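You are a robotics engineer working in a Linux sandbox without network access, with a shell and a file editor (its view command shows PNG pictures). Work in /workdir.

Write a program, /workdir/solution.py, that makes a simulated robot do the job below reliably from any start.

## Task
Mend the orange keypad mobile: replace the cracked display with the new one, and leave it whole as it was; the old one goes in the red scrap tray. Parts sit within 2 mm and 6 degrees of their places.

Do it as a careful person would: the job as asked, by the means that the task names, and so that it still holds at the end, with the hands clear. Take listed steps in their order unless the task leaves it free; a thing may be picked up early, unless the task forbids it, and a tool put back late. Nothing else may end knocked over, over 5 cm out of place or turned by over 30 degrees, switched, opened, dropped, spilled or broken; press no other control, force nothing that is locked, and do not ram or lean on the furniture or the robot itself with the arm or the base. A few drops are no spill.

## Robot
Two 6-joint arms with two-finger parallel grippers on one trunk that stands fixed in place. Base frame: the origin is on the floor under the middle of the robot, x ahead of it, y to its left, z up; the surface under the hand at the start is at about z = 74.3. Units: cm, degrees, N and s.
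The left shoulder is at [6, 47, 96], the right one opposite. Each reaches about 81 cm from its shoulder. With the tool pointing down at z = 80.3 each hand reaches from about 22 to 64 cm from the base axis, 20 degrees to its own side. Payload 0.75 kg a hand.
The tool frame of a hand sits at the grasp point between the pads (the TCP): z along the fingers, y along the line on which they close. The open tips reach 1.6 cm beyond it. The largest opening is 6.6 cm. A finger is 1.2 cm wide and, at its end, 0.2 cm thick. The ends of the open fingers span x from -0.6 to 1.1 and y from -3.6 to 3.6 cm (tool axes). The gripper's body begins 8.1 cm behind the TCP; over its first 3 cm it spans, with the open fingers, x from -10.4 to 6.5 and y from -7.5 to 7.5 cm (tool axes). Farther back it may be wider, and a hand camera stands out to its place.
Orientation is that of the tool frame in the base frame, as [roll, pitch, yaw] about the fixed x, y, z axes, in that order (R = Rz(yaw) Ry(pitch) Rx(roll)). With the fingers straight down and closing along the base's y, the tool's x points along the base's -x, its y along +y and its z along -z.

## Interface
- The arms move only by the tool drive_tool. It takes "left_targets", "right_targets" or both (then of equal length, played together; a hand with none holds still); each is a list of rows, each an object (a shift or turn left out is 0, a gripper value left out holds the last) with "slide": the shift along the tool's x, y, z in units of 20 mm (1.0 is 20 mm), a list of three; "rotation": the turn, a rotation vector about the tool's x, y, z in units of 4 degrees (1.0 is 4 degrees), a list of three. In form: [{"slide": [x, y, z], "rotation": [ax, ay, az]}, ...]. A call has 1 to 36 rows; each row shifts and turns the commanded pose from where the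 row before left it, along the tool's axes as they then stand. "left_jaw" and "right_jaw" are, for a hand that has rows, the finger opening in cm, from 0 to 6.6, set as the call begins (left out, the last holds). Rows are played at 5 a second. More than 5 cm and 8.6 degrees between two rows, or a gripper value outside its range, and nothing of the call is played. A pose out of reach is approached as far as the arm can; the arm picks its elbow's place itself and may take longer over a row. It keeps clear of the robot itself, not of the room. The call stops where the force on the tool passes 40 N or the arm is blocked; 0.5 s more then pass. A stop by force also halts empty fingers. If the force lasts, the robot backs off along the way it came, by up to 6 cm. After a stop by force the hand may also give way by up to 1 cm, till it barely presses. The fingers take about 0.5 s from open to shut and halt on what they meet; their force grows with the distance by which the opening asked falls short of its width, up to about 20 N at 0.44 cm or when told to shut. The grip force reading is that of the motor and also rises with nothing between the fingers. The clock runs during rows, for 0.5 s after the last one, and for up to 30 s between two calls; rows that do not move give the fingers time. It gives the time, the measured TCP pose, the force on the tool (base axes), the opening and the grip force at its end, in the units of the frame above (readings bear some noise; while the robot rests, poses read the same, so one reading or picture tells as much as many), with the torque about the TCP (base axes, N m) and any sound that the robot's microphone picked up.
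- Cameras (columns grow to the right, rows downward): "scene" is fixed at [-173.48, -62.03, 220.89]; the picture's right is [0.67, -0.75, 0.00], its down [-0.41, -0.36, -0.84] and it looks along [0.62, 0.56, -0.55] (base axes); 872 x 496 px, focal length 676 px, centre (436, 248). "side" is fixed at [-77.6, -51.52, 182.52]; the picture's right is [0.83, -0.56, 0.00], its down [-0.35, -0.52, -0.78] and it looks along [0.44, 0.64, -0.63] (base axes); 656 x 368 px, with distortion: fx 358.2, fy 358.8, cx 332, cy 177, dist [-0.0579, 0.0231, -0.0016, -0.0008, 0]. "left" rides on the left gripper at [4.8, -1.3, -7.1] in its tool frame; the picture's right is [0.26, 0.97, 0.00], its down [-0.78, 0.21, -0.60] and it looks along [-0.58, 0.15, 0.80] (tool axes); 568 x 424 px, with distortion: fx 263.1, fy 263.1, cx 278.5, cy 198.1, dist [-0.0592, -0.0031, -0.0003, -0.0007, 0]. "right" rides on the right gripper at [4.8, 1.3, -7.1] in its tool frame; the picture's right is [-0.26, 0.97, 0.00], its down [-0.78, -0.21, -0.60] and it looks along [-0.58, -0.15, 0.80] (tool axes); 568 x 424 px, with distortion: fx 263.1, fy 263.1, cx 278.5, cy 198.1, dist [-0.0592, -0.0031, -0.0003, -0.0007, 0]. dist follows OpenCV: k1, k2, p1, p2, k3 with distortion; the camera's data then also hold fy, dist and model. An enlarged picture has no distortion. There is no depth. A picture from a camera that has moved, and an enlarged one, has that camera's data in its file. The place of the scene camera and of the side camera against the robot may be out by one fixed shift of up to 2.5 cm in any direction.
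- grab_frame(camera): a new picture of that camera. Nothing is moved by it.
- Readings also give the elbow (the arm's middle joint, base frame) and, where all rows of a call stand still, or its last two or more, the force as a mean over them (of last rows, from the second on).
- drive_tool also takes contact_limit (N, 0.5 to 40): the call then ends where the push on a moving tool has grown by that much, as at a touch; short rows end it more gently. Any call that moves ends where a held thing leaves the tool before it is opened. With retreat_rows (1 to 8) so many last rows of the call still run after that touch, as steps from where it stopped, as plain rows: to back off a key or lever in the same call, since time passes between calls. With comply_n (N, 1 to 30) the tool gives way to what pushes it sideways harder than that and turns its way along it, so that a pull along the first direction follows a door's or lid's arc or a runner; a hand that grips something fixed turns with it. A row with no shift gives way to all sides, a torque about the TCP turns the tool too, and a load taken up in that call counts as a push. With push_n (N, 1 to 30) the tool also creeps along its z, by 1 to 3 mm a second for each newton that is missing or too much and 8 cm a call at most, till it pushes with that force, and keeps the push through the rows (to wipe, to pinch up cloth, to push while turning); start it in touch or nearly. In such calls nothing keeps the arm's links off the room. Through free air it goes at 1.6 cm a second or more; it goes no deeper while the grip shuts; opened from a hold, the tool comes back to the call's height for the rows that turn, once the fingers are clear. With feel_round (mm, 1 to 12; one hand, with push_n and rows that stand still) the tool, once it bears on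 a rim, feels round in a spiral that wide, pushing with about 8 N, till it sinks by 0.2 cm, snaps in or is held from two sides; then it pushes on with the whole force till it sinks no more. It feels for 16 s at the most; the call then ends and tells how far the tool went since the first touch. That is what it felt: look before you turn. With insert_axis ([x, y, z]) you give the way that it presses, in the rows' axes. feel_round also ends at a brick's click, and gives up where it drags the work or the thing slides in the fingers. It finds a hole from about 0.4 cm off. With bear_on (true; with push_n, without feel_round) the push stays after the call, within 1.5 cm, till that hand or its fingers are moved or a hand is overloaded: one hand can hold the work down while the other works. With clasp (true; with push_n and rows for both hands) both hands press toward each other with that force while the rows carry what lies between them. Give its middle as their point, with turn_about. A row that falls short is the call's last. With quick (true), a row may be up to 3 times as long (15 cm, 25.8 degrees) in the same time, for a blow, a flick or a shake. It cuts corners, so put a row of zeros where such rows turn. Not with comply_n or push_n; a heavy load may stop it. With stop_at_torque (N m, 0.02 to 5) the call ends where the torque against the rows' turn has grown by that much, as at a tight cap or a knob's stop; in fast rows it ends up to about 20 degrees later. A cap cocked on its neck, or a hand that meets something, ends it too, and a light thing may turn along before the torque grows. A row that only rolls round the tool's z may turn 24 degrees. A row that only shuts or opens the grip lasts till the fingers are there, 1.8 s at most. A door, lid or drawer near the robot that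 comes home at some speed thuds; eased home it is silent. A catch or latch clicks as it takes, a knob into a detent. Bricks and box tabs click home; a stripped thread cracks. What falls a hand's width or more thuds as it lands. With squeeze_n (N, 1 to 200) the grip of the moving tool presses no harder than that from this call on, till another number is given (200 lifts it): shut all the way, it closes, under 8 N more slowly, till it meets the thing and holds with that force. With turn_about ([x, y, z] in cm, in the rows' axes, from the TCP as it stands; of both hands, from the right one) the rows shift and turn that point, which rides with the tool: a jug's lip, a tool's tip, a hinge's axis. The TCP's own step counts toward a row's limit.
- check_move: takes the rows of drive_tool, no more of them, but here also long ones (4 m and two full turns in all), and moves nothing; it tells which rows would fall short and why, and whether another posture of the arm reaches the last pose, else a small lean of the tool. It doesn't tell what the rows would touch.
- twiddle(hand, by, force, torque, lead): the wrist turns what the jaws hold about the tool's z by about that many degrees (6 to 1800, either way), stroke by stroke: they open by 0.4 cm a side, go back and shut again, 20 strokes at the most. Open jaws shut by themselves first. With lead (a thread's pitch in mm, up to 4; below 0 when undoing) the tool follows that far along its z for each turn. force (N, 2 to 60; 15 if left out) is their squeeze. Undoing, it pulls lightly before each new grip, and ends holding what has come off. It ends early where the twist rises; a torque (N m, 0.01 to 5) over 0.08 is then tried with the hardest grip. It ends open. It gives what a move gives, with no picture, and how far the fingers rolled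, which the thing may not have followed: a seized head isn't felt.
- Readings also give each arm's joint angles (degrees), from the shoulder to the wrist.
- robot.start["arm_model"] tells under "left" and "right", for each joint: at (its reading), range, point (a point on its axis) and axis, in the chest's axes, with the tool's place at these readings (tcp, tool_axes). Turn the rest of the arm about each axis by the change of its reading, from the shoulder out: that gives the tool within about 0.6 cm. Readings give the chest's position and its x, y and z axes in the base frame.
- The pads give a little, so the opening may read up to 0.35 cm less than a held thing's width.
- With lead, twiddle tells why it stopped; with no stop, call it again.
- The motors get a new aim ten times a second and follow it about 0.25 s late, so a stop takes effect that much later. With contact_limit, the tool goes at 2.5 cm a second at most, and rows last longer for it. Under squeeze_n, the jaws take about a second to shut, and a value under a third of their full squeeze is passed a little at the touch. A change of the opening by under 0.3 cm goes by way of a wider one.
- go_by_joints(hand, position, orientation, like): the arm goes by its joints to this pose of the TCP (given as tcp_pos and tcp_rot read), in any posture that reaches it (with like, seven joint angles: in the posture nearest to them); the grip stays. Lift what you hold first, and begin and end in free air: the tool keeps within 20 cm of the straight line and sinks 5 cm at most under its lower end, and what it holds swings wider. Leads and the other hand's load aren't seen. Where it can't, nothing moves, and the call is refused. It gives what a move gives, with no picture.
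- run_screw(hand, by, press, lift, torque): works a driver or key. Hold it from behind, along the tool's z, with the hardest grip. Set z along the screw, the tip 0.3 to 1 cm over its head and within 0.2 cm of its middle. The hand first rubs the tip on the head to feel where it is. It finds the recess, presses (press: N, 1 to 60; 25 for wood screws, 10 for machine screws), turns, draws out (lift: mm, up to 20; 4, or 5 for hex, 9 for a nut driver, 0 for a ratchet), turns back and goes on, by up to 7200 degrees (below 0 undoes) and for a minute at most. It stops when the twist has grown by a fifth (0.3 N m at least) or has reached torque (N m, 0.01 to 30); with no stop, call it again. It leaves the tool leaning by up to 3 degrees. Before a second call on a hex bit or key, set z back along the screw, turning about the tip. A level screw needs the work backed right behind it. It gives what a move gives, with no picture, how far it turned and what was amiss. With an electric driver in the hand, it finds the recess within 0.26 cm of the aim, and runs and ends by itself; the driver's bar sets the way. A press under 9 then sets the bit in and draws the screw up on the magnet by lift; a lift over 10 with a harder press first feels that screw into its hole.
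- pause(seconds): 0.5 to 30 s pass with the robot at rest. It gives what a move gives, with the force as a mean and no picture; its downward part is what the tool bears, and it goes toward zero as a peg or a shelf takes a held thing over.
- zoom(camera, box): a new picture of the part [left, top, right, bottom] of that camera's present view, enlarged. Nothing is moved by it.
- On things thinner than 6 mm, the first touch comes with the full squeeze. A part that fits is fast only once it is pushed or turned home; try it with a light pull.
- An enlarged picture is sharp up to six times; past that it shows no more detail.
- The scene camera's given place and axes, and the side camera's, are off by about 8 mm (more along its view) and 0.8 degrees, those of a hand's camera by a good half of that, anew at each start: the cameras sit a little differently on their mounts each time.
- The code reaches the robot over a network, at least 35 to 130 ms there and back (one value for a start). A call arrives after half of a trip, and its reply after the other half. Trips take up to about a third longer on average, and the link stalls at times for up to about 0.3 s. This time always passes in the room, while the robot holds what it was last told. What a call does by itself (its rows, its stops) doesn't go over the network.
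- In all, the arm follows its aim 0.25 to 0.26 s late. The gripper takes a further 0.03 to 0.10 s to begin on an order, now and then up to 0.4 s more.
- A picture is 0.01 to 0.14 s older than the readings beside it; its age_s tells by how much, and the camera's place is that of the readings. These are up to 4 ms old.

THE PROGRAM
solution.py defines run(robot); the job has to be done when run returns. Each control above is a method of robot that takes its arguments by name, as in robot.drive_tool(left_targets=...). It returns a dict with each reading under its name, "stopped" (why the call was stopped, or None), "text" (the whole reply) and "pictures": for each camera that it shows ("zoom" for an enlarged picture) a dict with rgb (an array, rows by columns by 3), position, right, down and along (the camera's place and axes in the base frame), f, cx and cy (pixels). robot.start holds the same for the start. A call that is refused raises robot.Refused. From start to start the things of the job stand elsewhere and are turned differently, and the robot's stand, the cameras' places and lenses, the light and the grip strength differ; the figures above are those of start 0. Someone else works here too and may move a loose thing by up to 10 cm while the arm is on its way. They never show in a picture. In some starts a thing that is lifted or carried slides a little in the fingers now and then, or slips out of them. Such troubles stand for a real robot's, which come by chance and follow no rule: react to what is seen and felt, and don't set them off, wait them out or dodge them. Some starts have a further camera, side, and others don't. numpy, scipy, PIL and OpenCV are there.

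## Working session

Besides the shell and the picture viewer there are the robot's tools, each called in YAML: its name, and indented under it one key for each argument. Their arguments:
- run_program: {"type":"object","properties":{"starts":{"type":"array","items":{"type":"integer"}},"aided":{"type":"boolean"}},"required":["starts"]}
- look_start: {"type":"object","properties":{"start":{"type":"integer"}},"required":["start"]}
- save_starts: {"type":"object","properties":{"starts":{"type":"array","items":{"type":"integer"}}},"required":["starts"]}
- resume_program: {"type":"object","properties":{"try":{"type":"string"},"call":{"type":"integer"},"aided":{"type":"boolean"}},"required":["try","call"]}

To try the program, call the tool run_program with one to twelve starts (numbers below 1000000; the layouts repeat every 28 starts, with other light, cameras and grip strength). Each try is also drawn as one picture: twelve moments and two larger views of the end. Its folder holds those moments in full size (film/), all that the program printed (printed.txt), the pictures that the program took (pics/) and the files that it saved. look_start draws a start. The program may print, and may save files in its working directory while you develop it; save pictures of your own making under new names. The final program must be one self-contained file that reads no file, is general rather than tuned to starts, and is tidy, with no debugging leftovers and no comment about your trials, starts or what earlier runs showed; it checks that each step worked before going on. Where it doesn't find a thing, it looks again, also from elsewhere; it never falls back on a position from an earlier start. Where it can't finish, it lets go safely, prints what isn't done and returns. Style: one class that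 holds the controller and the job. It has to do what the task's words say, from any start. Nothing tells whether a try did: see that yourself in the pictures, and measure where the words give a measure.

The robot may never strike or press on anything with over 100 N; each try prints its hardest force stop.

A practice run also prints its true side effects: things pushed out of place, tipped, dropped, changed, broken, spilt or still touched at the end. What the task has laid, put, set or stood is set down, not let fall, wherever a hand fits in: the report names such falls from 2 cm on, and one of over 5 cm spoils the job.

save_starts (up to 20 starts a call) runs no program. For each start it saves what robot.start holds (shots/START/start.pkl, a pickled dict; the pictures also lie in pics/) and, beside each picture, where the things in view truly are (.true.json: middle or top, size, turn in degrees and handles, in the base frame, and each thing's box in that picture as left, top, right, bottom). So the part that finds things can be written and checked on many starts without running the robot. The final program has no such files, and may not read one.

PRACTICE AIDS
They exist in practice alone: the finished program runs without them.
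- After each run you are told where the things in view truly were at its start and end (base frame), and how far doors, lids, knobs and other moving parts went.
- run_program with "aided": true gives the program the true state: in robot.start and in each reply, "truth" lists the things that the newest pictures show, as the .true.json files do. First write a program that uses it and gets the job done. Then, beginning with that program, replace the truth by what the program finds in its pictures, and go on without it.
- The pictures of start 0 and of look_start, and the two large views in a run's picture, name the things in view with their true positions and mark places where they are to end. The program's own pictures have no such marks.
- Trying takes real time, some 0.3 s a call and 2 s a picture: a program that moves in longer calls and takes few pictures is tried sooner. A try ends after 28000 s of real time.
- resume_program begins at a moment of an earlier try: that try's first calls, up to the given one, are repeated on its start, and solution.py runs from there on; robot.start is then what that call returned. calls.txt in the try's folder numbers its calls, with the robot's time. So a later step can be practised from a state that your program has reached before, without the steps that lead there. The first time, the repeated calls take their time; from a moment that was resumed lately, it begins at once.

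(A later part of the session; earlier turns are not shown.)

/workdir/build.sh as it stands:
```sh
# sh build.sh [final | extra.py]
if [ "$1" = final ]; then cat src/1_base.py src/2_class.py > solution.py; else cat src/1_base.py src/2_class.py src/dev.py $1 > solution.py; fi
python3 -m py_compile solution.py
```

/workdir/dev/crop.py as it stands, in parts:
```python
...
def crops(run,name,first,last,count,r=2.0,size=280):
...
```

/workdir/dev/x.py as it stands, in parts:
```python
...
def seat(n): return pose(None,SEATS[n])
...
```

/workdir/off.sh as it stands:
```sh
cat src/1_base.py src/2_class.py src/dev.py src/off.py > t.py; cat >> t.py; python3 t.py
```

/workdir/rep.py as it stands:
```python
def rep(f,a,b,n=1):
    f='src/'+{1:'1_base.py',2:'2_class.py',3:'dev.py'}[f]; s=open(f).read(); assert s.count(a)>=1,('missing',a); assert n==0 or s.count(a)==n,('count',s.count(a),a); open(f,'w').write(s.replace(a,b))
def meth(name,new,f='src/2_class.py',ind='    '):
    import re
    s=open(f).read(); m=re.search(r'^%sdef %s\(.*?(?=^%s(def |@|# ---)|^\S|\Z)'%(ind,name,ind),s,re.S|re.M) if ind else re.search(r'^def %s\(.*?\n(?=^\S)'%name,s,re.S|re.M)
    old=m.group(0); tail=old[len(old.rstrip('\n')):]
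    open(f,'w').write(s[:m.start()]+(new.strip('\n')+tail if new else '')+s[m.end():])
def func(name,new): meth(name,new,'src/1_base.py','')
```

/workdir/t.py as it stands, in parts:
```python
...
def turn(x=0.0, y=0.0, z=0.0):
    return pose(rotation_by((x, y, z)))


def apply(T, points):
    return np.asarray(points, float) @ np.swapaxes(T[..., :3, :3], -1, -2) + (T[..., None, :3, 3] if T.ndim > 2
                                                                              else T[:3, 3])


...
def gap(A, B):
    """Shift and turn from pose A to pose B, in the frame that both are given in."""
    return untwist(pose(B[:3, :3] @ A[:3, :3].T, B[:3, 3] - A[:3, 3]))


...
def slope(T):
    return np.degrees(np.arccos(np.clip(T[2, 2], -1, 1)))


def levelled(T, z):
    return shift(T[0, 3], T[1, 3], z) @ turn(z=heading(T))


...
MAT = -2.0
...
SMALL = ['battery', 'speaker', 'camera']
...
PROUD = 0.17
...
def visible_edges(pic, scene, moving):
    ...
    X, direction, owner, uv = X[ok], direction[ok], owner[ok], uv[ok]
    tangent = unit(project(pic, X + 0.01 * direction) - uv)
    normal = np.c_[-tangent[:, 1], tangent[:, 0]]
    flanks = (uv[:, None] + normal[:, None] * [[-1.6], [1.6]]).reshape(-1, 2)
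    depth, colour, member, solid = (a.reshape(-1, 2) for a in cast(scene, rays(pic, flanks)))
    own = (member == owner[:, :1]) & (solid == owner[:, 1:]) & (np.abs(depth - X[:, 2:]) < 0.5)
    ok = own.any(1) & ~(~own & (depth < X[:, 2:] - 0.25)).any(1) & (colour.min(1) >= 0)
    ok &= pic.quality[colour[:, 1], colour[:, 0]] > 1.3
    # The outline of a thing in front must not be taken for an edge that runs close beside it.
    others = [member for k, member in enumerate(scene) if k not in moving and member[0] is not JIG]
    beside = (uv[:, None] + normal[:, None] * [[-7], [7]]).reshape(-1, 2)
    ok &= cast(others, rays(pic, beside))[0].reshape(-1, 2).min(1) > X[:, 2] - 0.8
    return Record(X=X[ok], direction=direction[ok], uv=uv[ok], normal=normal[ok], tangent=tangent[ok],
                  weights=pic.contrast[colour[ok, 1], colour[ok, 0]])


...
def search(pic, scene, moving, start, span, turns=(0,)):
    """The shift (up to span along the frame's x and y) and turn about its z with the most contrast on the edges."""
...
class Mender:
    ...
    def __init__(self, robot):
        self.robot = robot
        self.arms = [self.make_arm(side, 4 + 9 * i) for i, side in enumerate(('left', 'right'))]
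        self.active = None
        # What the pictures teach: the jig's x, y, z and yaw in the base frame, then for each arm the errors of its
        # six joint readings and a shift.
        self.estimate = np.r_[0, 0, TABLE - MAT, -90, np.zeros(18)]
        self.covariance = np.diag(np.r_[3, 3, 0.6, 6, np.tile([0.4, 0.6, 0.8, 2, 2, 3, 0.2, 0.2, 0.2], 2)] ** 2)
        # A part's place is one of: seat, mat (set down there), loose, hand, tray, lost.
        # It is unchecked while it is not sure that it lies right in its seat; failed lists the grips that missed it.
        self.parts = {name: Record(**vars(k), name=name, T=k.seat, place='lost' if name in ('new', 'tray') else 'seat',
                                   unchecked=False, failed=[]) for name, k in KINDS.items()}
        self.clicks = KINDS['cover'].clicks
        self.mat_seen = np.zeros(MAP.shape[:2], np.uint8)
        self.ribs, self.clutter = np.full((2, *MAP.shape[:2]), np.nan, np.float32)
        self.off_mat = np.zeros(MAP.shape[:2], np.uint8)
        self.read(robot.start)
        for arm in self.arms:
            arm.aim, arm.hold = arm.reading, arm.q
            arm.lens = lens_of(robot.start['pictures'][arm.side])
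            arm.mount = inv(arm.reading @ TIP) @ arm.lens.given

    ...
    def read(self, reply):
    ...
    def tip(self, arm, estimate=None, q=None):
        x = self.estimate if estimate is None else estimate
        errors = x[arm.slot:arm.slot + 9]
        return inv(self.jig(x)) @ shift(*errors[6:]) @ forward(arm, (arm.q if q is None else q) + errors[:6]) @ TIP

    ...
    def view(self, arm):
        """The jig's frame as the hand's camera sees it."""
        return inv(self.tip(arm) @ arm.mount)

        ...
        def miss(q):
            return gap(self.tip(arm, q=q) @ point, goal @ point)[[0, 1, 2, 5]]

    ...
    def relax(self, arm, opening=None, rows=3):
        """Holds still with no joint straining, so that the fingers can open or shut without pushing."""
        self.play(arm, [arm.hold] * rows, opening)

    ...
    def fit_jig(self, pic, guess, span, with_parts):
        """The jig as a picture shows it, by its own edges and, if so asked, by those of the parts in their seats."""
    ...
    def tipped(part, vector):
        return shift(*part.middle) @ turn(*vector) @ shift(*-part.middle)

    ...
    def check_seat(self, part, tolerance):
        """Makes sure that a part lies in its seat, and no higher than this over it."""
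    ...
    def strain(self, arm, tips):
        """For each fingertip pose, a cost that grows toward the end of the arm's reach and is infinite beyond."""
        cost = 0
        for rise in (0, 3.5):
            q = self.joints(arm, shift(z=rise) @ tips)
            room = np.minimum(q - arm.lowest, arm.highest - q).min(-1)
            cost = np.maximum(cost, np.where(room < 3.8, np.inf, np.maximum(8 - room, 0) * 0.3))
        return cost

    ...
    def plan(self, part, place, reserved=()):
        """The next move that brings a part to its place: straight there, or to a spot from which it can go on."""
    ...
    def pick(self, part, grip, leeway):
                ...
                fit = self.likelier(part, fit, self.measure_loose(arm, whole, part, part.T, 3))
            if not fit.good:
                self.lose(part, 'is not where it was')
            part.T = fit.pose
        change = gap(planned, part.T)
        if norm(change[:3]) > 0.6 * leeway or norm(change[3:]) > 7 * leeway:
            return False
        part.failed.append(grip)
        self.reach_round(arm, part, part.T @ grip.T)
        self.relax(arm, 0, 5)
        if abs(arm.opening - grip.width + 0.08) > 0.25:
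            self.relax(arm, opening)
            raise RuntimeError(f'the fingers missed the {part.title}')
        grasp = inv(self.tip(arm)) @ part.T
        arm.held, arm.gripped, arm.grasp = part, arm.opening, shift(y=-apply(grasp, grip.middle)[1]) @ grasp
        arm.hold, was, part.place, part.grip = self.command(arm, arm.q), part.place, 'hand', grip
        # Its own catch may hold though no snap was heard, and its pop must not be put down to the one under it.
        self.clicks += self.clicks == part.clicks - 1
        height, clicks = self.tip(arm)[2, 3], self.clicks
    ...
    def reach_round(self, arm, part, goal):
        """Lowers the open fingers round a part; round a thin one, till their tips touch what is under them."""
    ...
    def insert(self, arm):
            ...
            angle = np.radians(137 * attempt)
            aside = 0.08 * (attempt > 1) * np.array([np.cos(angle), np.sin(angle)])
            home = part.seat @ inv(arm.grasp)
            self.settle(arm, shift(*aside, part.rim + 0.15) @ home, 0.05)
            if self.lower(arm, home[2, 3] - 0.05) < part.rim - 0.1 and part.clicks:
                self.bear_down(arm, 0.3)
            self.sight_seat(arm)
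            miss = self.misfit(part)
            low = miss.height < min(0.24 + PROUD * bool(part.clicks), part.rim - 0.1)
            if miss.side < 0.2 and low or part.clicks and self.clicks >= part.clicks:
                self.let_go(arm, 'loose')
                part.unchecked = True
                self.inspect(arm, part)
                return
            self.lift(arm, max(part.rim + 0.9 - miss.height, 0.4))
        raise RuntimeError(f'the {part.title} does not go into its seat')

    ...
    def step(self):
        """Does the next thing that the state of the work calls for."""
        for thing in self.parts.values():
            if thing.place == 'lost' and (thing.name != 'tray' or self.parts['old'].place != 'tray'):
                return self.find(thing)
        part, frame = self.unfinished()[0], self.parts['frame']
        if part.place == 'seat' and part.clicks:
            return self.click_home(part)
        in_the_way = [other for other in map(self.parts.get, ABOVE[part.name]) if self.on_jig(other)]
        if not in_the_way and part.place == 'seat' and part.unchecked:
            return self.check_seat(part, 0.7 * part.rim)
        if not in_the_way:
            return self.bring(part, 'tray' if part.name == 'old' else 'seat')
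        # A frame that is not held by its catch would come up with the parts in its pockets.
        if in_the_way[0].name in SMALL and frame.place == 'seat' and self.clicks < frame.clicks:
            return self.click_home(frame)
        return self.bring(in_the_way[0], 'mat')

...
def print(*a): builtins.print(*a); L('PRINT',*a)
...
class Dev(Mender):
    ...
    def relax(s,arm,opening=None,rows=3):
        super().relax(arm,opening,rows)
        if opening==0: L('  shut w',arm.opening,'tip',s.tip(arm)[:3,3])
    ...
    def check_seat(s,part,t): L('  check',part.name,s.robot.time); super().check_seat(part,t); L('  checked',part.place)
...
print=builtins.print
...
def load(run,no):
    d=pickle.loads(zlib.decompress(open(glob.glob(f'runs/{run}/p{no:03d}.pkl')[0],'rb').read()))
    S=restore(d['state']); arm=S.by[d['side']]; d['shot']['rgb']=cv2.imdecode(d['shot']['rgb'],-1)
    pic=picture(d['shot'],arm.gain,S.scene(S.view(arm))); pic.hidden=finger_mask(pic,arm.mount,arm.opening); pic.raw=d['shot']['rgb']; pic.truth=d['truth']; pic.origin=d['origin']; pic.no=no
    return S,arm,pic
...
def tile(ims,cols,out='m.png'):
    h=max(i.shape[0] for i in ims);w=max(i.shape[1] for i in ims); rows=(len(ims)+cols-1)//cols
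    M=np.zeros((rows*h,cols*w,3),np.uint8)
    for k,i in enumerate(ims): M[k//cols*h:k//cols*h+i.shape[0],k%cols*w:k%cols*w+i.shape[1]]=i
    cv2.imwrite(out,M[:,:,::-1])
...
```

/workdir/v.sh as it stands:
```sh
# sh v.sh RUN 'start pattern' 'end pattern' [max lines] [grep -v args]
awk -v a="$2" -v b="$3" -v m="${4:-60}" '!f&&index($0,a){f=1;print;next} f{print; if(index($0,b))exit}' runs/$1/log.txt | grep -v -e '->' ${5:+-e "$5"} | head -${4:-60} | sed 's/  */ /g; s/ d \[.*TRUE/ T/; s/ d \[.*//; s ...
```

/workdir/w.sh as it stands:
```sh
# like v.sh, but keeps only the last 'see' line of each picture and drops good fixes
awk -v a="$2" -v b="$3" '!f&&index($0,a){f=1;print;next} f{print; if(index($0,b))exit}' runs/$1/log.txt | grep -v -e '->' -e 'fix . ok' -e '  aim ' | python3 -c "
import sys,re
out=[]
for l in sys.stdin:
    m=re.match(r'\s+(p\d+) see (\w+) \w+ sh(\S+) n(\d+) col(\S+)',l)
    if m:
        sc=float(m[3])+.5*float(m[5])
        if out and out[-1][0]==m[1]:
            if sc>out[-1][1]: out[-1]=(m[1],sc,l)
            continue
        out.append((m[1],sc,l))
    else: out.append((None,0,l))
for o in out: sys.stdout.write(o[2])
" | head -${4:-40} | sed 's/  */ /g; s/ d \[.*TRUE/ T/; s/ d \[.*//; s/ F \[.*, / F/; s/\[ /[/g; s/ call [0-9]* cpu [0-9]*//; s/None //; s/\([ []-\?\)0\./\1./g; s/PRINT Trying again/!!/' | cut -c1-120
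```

```bash
cd /workdir && python3 - <<'E'
from rep import *
rep(1, """    # The outline of a thing in front must not be taken for an edge that runs close beside it.
""", """    # The outline of a thing in front must not be taken for an edge that runs close beside it, and a thing that
    # seems sunk into the jig lies on it.
""")
rep(1, ".reshape(-1, 2).min(1) > X[:, 2] - 0.8\n", ".reshape(-1, 2).min(1) > X[:, 2] + (0.5 if 0 in moving else -0.8)\n")
rep(2, """            low = miss.height < min(0.24 + PROUD * bool(part.clicks), part.rim - 0.1)
""", """            # Where the fingertips meet the phone first, a part that is past the rim has to do the last bit by itself.
            low = miss.height < min(0.24 + PROUD * bool(part.clicks) + 0.06 * attempt, part.rim - 0.1)
""")
rep(2, """        self.reach_round(arm, part, part.T @ grip.T)
        self.relax(arm, 0, 5)
""", """        for attempt in range(3):
            self.reach_round(arm, part, part.T @ grip.T)
            self.relax(arm, 0, 5)
            # If the hand has sagged meanwhile, the fingertips would meet the phone before the part is in its seat.
            if attempt == 2 or part.name not in SMALL or gap(part.T @ grip.T, self.tip(arm))[2] > -0.25:
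                break
            self.relax(arm, opening)
""")
rep(2, """            cost = np.maximum(cost, np.where(room < 3.8, np.inf, np.maximum(8 - room, 0) * 0.3))
""", """            stretch = np.maximum(33 - q[..., 2], 0) * 0.12
            cost = np.maximum(cost, np.where(room < 3.8, np.inf, np.maximum(8 - room, 0) * 0.3 + stretch))
""")
rep(2, """            return self.check_seat(part, 0.7 * part.rim)
""", """            part.checks += 1
            return self.check_seat(part, min(0.5 + 0.2 * part.checks, 1.1) * part.rim)
""")
rep(2, "unchecked=False, failed=[])", "unchecked=False, checks=0, failed=[])")
rep(2, """        # It is unchecked while it is not sure that it lies right in its seat; failed lists the grips that missed it.
""", """        # It is unchecked while it is not sure that it lies right in its seat, and each check is more lenient than the
        # one before. failed lists the grips that missed it.
""")
E
cat dev/regress.py | head -40; sh build.sh
```

```text
import re,collections
res=collections.defaultdict(list)
for d in sorted(glob.glob('runs/03[012]*')):
    run=d[5:]
    log=open(d+'/log.txt').read(); seen=set()
    for m in re.finditer(r'p(\d+) see (\w+) (?:ok|BAD) sh(0\.[789]\d|1.00) n(\d+) col(\S+) \[([^\]]*)\]',log):
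        no,name=int(m[1]),m[2]
        if run=='032_start6' and no>25 or run=='032_start2' and no>60 or no in seen or (no%2 and run!='032_start6'): continue
        seen.add(no); T=twist(np.array(m[6].split(),float))
        S,arm,pic=load(run,no); part=S.parts[name]; row=[]
        for k in (1,None):
            if k is None:
                k=258/(168/pic.gain[2]); shot=dict(rgb=np.clip(pic.raw*k,0,255).astype('u1'),f=pic.f[0],fy=pic.f[1],cx=pic.c[0]+.5,cy=pic.c[1]+.5,dist=pic.k,right=pic.given[:3,0],down=pic.given[:3,1],along=pic.given[:3,2],position=pic.given[:3,3])
                h=pic.hidden; pic=picture(shot,pic.gain/k,S.scene(S.view(arm))); pic.hidden=h
            f=S.measure(arm,pic,part,[T@shift(.05,-.05)],(.2,.2,.12,2,2,3)); row+=[f.share,f.colours,norm(gap(T,f.pose)[:2]),f.good]
            if not f.good: print(run,no,name,part.place,'k%.1f'%k,'sh%.2f n%d col%.2f'%(f.share,f.count,f.colours))
        res[name].append(row)
for n,r in res.items():
    r=np.array(r,float); print(n,len(r),'p5',np.percentile(r,5,axis=0)[[0,1,4,5]],'p50',np.percentile(r,50,axis=0)[[0,1,4,5]],'err95',np.percentile(r,95,axis=0)[[2,6]])
```

```bash
cd /workdir && sh off.sh <<'E'
import re
for no,span in ((67,None),(68,1.2),(69,.8)):
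    S,arm,pic=load('038_start25',no); f=S.fit_jig(pic,S.view(arm),span or .3,True); print(no,f.count,'%.2f'%f.share)
r=[]
for run in ('038_start19','038_start26','038_start22'):
    log=open(f'runs/{run}/log.txt').read()
    for m in list(re.finditer(r'p(\d+) fix . (ok|FAILED) (\d+)/(\d+)',log))[6::2]:
        S,arm,pic=load(run,int(m[1])); f=S.fit_jig(pic,S.view(arm),.8 if pic.f[0]<300 else .3,True)
        r.append((int(m[3]),int(m[3])/max(int(m[4]),1),f.count,f.share))
r=np.array(r); print(len(r),r.mean(0),np.percentile(r[:,2]/np.maximum(r[:,0],1),[0,5,50,95]))
E
grep -c FAILED runs/038_start*/log.txt | tr '\n' ' '; grep -h FAILED runs/038_start*/log.txt | awk '{split($5,a,"/"); if(a[2]>60) print $1,$3,$5,$(NF-2),$(NF-1),$NF}' | head -30
```

```text
67 286 0.89
68 254 0.89
69 264 0.91
103 [192.82   0.77 194.5    0.8 ] [0.   0.   1.   1.17]
runs/038_start18/log.txt:6 runs/038_start19/log.txt:10 runs/038_start20/log.txt:8 runs/038_start21/log.txt:11 runs/038_start22/log.txt:8 runs/038_start23/log.txt:6 runs/038_start24/log.txt:4 runs/038_start25/log.txt:10 runs/038_start26/log.txt:6 runs/038_start27/log.txt:37 p74 r 52/88 0.13 -0.08 1.33]
p75 r 45/74 0.13 -0.08 1.33]
p76 r 58/126 [-0.04 -0.11 1.02]
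p102 r 0/84 [11.07 -3.92 2.01]
p47 l 0/152 -13.07 1.1 ]
p67 l 171/651 [1.33 0.01 3.21]
p68 l 183/622 [1.33 0.01 3.21]
p69 l 238/655 [1.09 0.06 4.21]
p92 r 50/79 0.3 -0.1 1.25]
p93 r 43/76 0.3 -0.1 1.25]
```

```bash
cd /workdir && cat src/x_edge.py | tail -30; cat > dev/tumble.py <<'E'
import re
for run in ('038_start19','038_start22','038_start18'):
    log=open(f'runs/{run}/log.txt').read()
    no=int(re.search(r'p(\d+) ',log[log.index('== pick camera from mat'):])[1])
    S,arm,pic=load(run,no)
    for name in SMALL:
        part=S.parts[name]; T0=part.T; out=[]
        for vec in ((90,0),(0,90),(180,0)):
            row=''
            for h in (0,90,180,270):
                T=levelled(T0,0)@turn(z=h)@S.tipped(part,vec); T[2,3]+=MAT-apply(T,part.hull)[:,2].min()
                part.T,part.place=T,'loose'; t=time.time(); m=S.plan(part,'seat')
                if m:
                    up=(T@m.grip.T)[2,2]; row+=' %s%.0f/%.0f/%.0f'%(m.grip.arm.side[0],np.degrees(np.arccos(-up)),slope(m.goal),m.cost)
                else: row+=' --'
            out.append(row)
        part.T=T0; part.place='mat'; print(run,name,T0[:2,3].round(0),'|'.join(out),'%.1fs'%(time.time()-t))
E
sh off.sh < dev/tumble.py
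```

```text
    def carry(s,arm,goal):
        s.carrying=True
        try: super().carry(arm,goal)
        finally: s.carrying=False
    def let_go(s,arm,place):
        if place!='mat' or arm.held.name!=s.last or arm.held.name not in s.inward: s.last=None
        super().let_go(arm,place)
    inward=set()
    def back_off(s):
        s.real+=1
        if s.real-sum(s.count.values())>8: raise RuntimeError('too many real failures')
        super().back_off()
    def play(s,arm,commands,opening=None):
        part=arm.held
        if s.carrying and part and len(commands)>3 and part.name!=s.last and part.name in ONLY and s.count.get(part.name,0)<2:
            P=np.array([(s.tip(arm,q=q-sag(q))@arm.grasp)[:2,3] for q in commands]); out=(abs(P)-(8.8,3.8)); half=part.shape.high[:2][out.argmax(1)]; d=out.max(1)
            want=s.rng.uniform(-.35,.8)*half; k=int(abs(d-want).argmin())
            if abs(d-want)[k]<.8 and k<len(commands)-1 and s.rng.random()<.75:
                s.count[part.name]=s.count.get(part.name,0)+1; s.last=part.name
                if d[-1]<d[0]: s.inward.add(part.name)
                super().play(arm,commands[:k+1]); L('  DROP',part.name,untwist(part.T)); arm.held=None
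                super().play(arm,commands[k:k+1],arm.gripped+0.5); arm.hold=s.command(arm,arm.q); s.relax(arm,None,2); s.relax(arm,0.0001,2)
                s.take_aim(arm); s.photograph(arm); L('  LANDED',part.name,s.T(part.name)); s.lose(part,'was dropped')
        super().play(arm,commands,opening)
SEED=1; ONLY=list(KINDS)
def run(robot):
    S=Drop(robot)
    try: S.work()
    except Exception: print(traceback.format_exc())
    finally: S.dump()
038_start19 battery [-9.  8.]  l42/13/10 l18/73/15 l38/93/17 l32/23/11| l18/73/10 l8/52/17 l22/33/10 l52/3/6| l22/123/18 l42/103/13 l32/113/16 l32/113/17 1.7s
038_start19 speaker [  8. -11.]  r42/13/7 r32/23/9 r32/23/10 r32/23/8| r32/23/6 r22/33/7 l32/23/8 l42/13/5| r42/103/14 r32/113/14 r32/113/13 r42/103/12 1.0s
038_start19 camera [11.  2.]  r22/33/8 r32/23/9 r12/43/13 r12/43/10| r42/13/7 r12/43/9 r18/73/12 r22/33/8| r22/123/16 r32/113/16 r42/103/14 r22/123/13 0.9s
038_start22 battery [-10.  -8.]  r52/3/7 r32/23/9 r38/93/16 l32/23/10| r32/23/7 r18/73/12 l12/43/9 l60/0/4| r22/123/16 l32/113/13 r22/123/14 r42/103/12 1.2s
038_start22 speaker [11.  0.]  r42/13/7 r42/13/8 r12/43/13 r22/33/9| r42/13/6 r2/53/16 r18/73/12 r2/53/15| r22/123/15 r32/113/16 r22/123/13 r42/103/13 0.9s
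038_start22 camera [11. -4.]  r32/23/7 r32/23/8 r22/33/12 r22/33/9| r42/13/6 r22/33/8 r32/23/11 r32/23/7| r32/113/15 r32/113/15 r22/123/13 r32/113/12 0.8s
038_start18 battery [10. -8.]  r52/3/7 r32/23/9 r28/83/14 r22/33/9| r52/3/8 r22/33/9 l32/23/8 l60/0/5| r22/123/15 l42/103/12 r22/123/14 r42/103/11 1.4s
038_start18 speaker [  7. -13.]  r42/13/7 r22/33/9 r32/23/11 r22/33/9| r22/33/6 r32/23/7 l32/23/8 l32/23/5| r32/113/15 l32/113/12 r22/123/13 r32/113/13 1.4s
038_start18 camera [11. -2.]  r42/13/7 r32/23/9 r28/83/14 r12/43/10| r42/13/6 r12/43/9 l32/23/9 r32/23/8| r42/103/14 r32/113/15 r42/103/13 r42/103/11 1.1s
```

```bash
cd /workdir && sed -i 's/^SEED=1; ONLY=list(KINDS)/SEED=2; ONLY=SMALL/' src/x_edge.py && sh build.sh src/x_edge.py && head -7 src/x_edge.py
```

```text
import random
FAILURES=34; STEPS=200
class Drop(Dev):
    """lets parts fall where they cross the jig's edge"""
    def __init__(s,robot):
        s.rng=random.Random(int(abs(robot.start['left_tcp_pos'][0])*1000)+SEED); s.last=None; s.count={}; s.carrying=False; s.real=0; super().__init__(robot)
```

run_program:
  starts: [46,47,50]
  aided: true

```text
start 46: the program ran to its end; ended at 2744 s after 724 calls; force stops 0; side effects: none; picture: runs/039_start46/film.png
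truly, at the start (base frame, cm): new display middle [49.2, -11.6, 75.1], turned -95.0 degrees; front shell middle [45.0, 4.0, 76.9], turned -90.0 degrees; grey middle frame middle [45.0, 4.0, 77.3], turned -90.0 degrees; orange back cover middle [45.0, 4.0, 78.2], turned -90.0 degrees; red scrap tray top [32.0, -16.0, 74.7], turned -93.0 degrees; white spray pump middle [28.5, -34.3, 78.7], turned -90.0 degrees; red scrap tray middle [32.0, -16.0, 75.5], turned -93.0 degrees; yellow cloth middle [46.0, -37.5, 75.5]
truly, at the end (base frame, cm): new display middle [49.2, -11.6, 75.1], turned -95.0 degrees; blue main board middle [45.0, 4.0, 77.4], turned -90.0 degrees; green phone battery middle [40.2, 0.7, 76.3], turned -96.0 degrees; black speaker box middle [39.3, -2.4, 75.8], turned -27.0 degrees; camera module middle [45.0, -1.2, 77.8], turned -90.0 degrees; front shell middle [45.0, 4.0, 76.9], turned -90.0 degrees; grey middle frame middle [45.0, 4.0, 77.3], turned -90.0 degrees; orange back cover middle [36.5, 5.4, 74.7], turned -89.0 degrees; red scrap tray top [32.0, -16.0, 74.7], turned -93.0 degrees; white spray pump middle [28.5, -34.3, 78.7], turned -90.0 degrees; yellow cloth middle [46.0, -37.5, 75.5]; phone repair leaflet middle [77.8, -2.8, 87.3], turned -91.0 degrees; red scrap tray middle [32.0, -16.0, 75.5], turned -93.0 degrees
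Trying again: the battery was dropped.
Trying again: the battery is nowhere to be seen.
Trying again: the speaker was dropped.
Trying again: the speaker is nowhere to be seen.
Trying again: the speaker is nowhere to be seen.
Trying again: the speaker is nowhere to be seen.
Trying again: the speaker is nowhere to be seen.
Trying again: the speaker is nowhere to be seen.
Trying again: the speaker is nowhere to be seen.
Trying again: the speaker is nowhere to be seen.
Trying again: the speaker is nowhere to be seen.
Not finished: too many real failures. Not in place: cracked display, new display, speaker, battery, back cover.
The hand could not be taken clear: too many real failures.

start 47: the program ran to its end; ended at 1831 s after 672 calls; force stops 0; side effects: none; picture: runs/039_start47/film.png
truly, at the start (base frame, cm): new display middle [52.8, -20.7, 75.1], turned -100.0 degrees; front shell middle [45.0, -1.0, 76.9], turned -90.0 degrees; grey middle frame middle [45.0, -1.0, 77.3], turned -90.0 degrees; orange back cover middle [45.0, -1.0, 78.2], turned -90.0 degrees; red scrap tray top [32.0, -21.0, 74.7], turned -93.0 degrees; white spray pump middle [28.5, -39.3, 78.7], turned -90.0 degrees; yellow cloth middle [46.0, -42.5, 75.5]; red scrap tray middle [32.0, -21.0, 75.5], turned -93.0 degrees; phone repair leaflet middle [74.1, -10.1, 87.3], turned -82.0 degrees; white tray middle [67.8, -53.0, 75.5], turned -90.0 degrees
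truly, at the end (base frame, cm): new display middle [45.0, -4.3, 76.9], turned -90.0 degrees; blue main board middle [45.0, -1.0, 77.4], turned -90.0 degrees; green phone battery middle [53.1, 4.9, 74.8], turned -89.0 degrees; black speaker box middle [38.8, -7.3, 74.8], turned -50.0 degrees; camera module middle [43.4, -12.7, 74.9], turned -89.0 degrees; front shell middle [45.0, -1.0, 76.9], turned -90.0 degrees; grey middle frame middle [45.0, -1.0, 77.3], turned -90.0 degrees; orange back cover middle [36.1, 0.4, 74.7], turned -90.0 degrees; cracked display middle [32.1, -20.8, 75.0], turned -94.0 degrees; red scrap tray top [31.8, -21.0, 74.7], turned -93.0 degrees; red scrap tray middle [31.8, -21.0, 75.5], turned -93.0 degrees; yellow cloth middle [46.0, -42.5, 75.5]; white spray pump middle [28.5, -39.3, 78.7], turned -90.0 degrees; phone repair leaflet middle [74.1, -10.1, 87.3], turned -82.0 degrees
Trying again: the battery was dropped.
Trying again: the speaker was dropped.
Trying again: the camera module was dropped.
Trying again: the camera module seems to lie otherwise at each look.
Trying again: the camera module seems to lie otherwise at each look.
Trying again: the fingers do not get to the camera module.
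Trying again: the camera module seems to lie otherwise at each look.
Trying again: the camera module seems to lie otherwise at each look.
Trying again: the camera module seems to lie otherwise at each look.
Trying again: the camera module seems to lie otherwise at each look.
Trying again: the camera module seems to lie otherwise at each look.
Trying again: the camera module seems to lie otherwise at each look.
Not finished: too many real failures. Not in place: camera module, speaker, battery, back cover.
The hand could not be taken clear: too many real failures.

start 50: the program ran to its end; ended at 3101 s after 1819 calls; force stops 0; side effects: none; picture: runs/039_start50/film.png
truly, at the start (base frame, cm): new display middle [52.9, -28.4, 75.1], turned -90.0 degrees; front shell middle [50.0, -6.0, 76.9], turned -90.0 degrees; grey middle frame middle [50.0, -6.0, 77.3], turned -90.0 degrees; orange back cover middle [50.0, -6.0, 78.2], turned -90.0 degrees; red scrap tray top [37.0, -26.0, 74.7], turned -93.0 degrees; white spray pump middle [33.5, -44.3, 78.7], turned -90.0 degrees; red scrap tray middle [37.0, -26.0, 75.5], turned -93.0 degrees; yellow cloth middle [51.0, -47.5, 75.5]
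truly, at the end (base frame, cm): new display middle [50.0, -9.2, 76.9], turned -90.0 degrees; blue main board middle [50.0, -6.0, 77.4], turned -90.0 degrees; green phone battery middle [52.9, -25.7, 75.6], turned 2.0 degrees; black speaker box middle [49.9, -9.4, 77.8], turned -90.0 degrees; front shell middle [50.0, -6.0, 76.9], turned -90.0 degrees; grey middle frame middle [50.0, -6.0, 77.3], turned -90.0 degrees; orange back cover middle [41.3, -6.8, 74.7], turned -90.0 degrees; cracked display middle [37.3, -25.9, 75.0], turned -93.0 degrees; red scrap tray top [36.9, -26.0, 74.7], turned -93.0 degrees; red scrap tray middle [36.9, -26.0, 75.5], turned -93.0 degrees; yellow cloth middle [51.0, -47.5, 75.5]; phone repair leaflet middle [79.8, -16.5, 87.3], turned -84.0 degrees; white spray pump middle [33.5, -44.3, 78.7], turned -90.0 degrees; white tray middle [72.8, -58.0, 75.5], turned -90.0 degrees
Trying again: the battery was dropped.
Trying again: the fingers missed the battery.
Trying again: the battery seems to lie otherwise at each look.
Trying again: the speaker was dropped.
Trying again: the battery slipped out of the fingers.
Trying again: the battery does not lie where it was set down.
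Trying again: the battery does not lie where it was set down.
Trying again: the battery is not where it was.
Trying again: the battery does not lie where it was set down.
Trying again: the battery was dropped.
Trying again: a move is out of the right arm's reach.
Trying again: the battery slipped out of the fingers.
Not finished: too many real failures. Not in place: battery, back cover.
The hand could not be taken clear: too many real failures.
```

```bash
cd /workdir; grep -h "slipped out" runs/03[0-58]*/log.txt | sed 's/.*again: //' | sort | uniq -c; ls -d runs/03[0-58]*| wc -l; grep -l "slipped out" runs/03[0-58]*/log.txt | tr '\n' ' '; grep -h -e DROP -e LANDED runs/039*/log.txt | sed 's/  */ /g' | cut -c1-100
```

```text
      1 the battery slipped out of the fingers.
      1 the cracked display slipped out of the fingers.
      2 the main board slipped out of the fingers.
      1 the middle frame slipped out of the fingers.
33
runs/031_start11/log.txt runs/032_start1/log.txt runs/032_start11/log.txt runs/034_start7/log.txt runs/035_start14/log.txt  DROP battery [ 3.92 -4.31 2.52 0.47 0.83 -0.13]
 LANDED battery TRUE 3.3,-4.8 z-2.0..2.0 y-6 t90
 DROP speaker [ 6.22 -3.67 2.34 0.16 -0.64 -0.07]
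 LANDED speaker TRUE 6.4,-5.7 z-2.0..1.0 y63 t90
 DROP battery [-5.82 4.1 2.2 0.08 0.43 0.3 ]
 LANDED battery TRUE -5.9,8.1 z-2.0..-1.0 y1 t180
 DROP speaker [ 5.64 -3.55 2.52 0.19 0.26 0.13]
 LANDED speaker TRUE 6.3,-6.2 z-2.0..-1.0 y40 t0
 DROP camera [ 8.88 -1.59 1.37 0.35 0.81 -0.04]
 LANDED camera TRUE 11.7,-1.6 z-2.0..-0.8 y1 t90
 DROP battery [-5.47 -3.82 2.13 1.33 0.32 0.11]
 LANDED battery TRUE -6.1,-6.0 z-2.0..0.7 y-2 t161
 DROP speaker [ 8.67 0.2 2.36 0.43 -0.49 -0.02]
 LANDED speaker TRUE 11.3,0.2 z-2.0..-1.0 y180 t180
 DROP battery [ 10.36 -4.56 3.56 0.6 121.57 0.16]
 LANDED battery TRUE 13.6,-4.7 z-2.0..-1.0 y179 t180
```

```bash
cd /workdir && sh w.sh 039_start46 'LANDED battery' 'LANDED speaker' 24 | grep -v -e FAILED; echo; sh w.sh 039_start46 'LANDED speaker' 'nowhere' 20| grep -v -e FAILED
```

```text
 LANDED battery TRUE 3.3,-4.8 z-2.0..2.0 y-6 t90
!!: the battery was dropped.
 p35 see battery ok sh0.78 n82 col0.49 [3.48 -4.46 -.13 89.15 -4.9 -3.46] T 3.3,-4.8 z-2.0..2.0 y-6 t90
!!: the battery is nowhere to be seen.
 p42 see battery ok sh0.56 n20 col0.14 [.84 -3.1 -2.02 4.88 5.23 92.94] T 3.3,-4.8 z-2.0..2.0 y-6 t90
 p43 see battery BAD sh0.32 n31 col0.10 [4.69 -4.38 1.3 49.58 80.07 -49.91] T 3.3,-4.8 z-2.0..2.0 y-6 t90
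 p46 see battery ok sh0.66 n78 col0.49 [3.32 -4.42 -.08 92.79 -4.81 -5.2 ] T 3.3,-4.8 z-2.0..2.0 y-6 t90
 p55 see battery ok sh0.77 n82 col0.48 [3.45 -4.47 -.16 88.84 -4.91 -3.81] T 3.3,-4.8 z-2.0..2.0 y-6 t90
== pick speaker from seat t=445.3 left at [-. -. .67] dir 0 lean 15 cost .0
 p56 see speaker ok sh1.00 n129 col0.71 [3.39 -. 1.01 -.14 -.57 -.07] T 3.4,0.0 z1.0..2.0 y0 t0
 settle 2 [.01 .09 .02 .26 -.16 .05]
 shut w 2.88 tip [3.36 .03 1.78]
 p57 see speaker ok sh1.00 n113 col0.65 [3.51 .17 1.79 .51 -1.04 -.13] T 3.5,0.2 z1.8..2.9 y0 t1
 held w 2.88 grasp off [-.03 -.03 -.03 -.05 -.6 -.19] clicks 1
 carry to [9. -7.25 -2. . -. . ]
 DROP speaker [6.22 -3.67 2.34 .16 -.64 -.07]
 LANDED speaker TRUE 6.4,-5.7 z-2.0..1.0 y63 t90

 LANDED speaker TRUE 6.4,-5.7 z-2.0..1.0 y63 t90
!!: the speaker was dropped.
 p60 see speaker BAD sh0.56 n9 col0.59 [-20.43 -24.95 -.67 76.19 58.16 58.04] T 6.4,-5.7 z-2.0..1.0 y63 t90
 p61 see speaker ok sh0.46 n26 col0.18 [4.19 -3.38 3.01 124.94 125.43 -2.41] T 6.4,-5.7 z-2.0..1.0 y63 t90
 p62 see speaker BAD sh0.19 n18 col0.50 [-20.4 -24.76 -1.47 12.33 19.48 109.77] T 6.4,-5.7 z-2.0..1.0 y63 t90
 p64 see speaker BAD sh0.58 n38 col0.03 [13.55 -23.27 -.97 -123.93 -115.7 -7.41] T 6.4,-5.7 z-2.0..1.0 y63 t90
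 p65 see speaker BAD sh0.60 n37 col0.02 [19.33 -23.25 -1.01 -114.22 -136.23 -22.63] T 6.4,-5.7 z-2.0..1.0 y63 t90
 p66 see speaker BAD sh0.58 n38 col0.02 [16.13 -23.18 -.98 -117.45 -129.94 -18.34] T 6.4,-5.7 z-2.0..1.0 y63 t90
 p68 see speaker BAD sh0.40 n28 col0.08 [-27.08 -6.75 -1.46 -3.05 -33.46 9.51] T 6.4,-5.7 z-2.0..1.0 y63 t90
 p69 see speaker BAD sh0.33 n21 col0.16 [-28.48 -17.67 -.9 170.31 19.31 2.75] T 6.4,-5.7 z-2.0..1.0 y63 t90
 p70 see speaker BAD sh0.20 n24 col0.41 [-30.14 -4.33 -1.38 19.58 17.95 96.37] T 6.4,-5.7 z-2.0..1.0 y63 t90
 p72 see speaker BAD sh0.40 n19 col0.02 [15.96 -22.83 -1.35 69.24 -71.18 76.96] T 6.4,-5.7 z-2.0..1.0 y63 t90
 p73 see speaker BAD sh0.17 n21 col0.39 [12.95 -25.78 -1.32 -80.03 61.7 80.6 ] T 6.4,-5.7 z-2.0..1.0 y63 t90
 p74 see speaker BAD sh0.19 n21 col0.42 [16.56 -28.21 -.7 -84.76 -24.02 23.51] T 6.4,-5.7 z-2.0..1.0 y63 t90
 p76 see speaker BAD sh0.43 n24 col0.09 [6.54 -3.54 2.14 90.27 2.66 7.9 ] T 6.4,-5.7 z-2.0..1.0 y63 t90
 p77 see speaker ok sh0.48 n15 col0.58 [21.9 -25.55 -.66 86.92 27.71 27.26] T 6.4,-5.7 z-2.0..1.0 y63 t90
 p78 see speaker BAD sh0.55 n38 col0.07 [9.29 -23.19 -1.12 -121.98 100.84 18.97] T 6.4,-5.7 z-2.0..1.0 y63 t90
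 p80 see speaker BAD sh0.46 n19 col0.02 [23.26 -23.91 -.9 125.52 126.12 .53] T 6.4,-5.7 z-2.0..1.0 y63 t90
 p81 see speaker BAD sh0.18 n22 col0.54 [20.13 -27.04 -1.61 5.48 .85 82.83] T 6.4,-5.7 z-2.0..1.0 y63 t90
```

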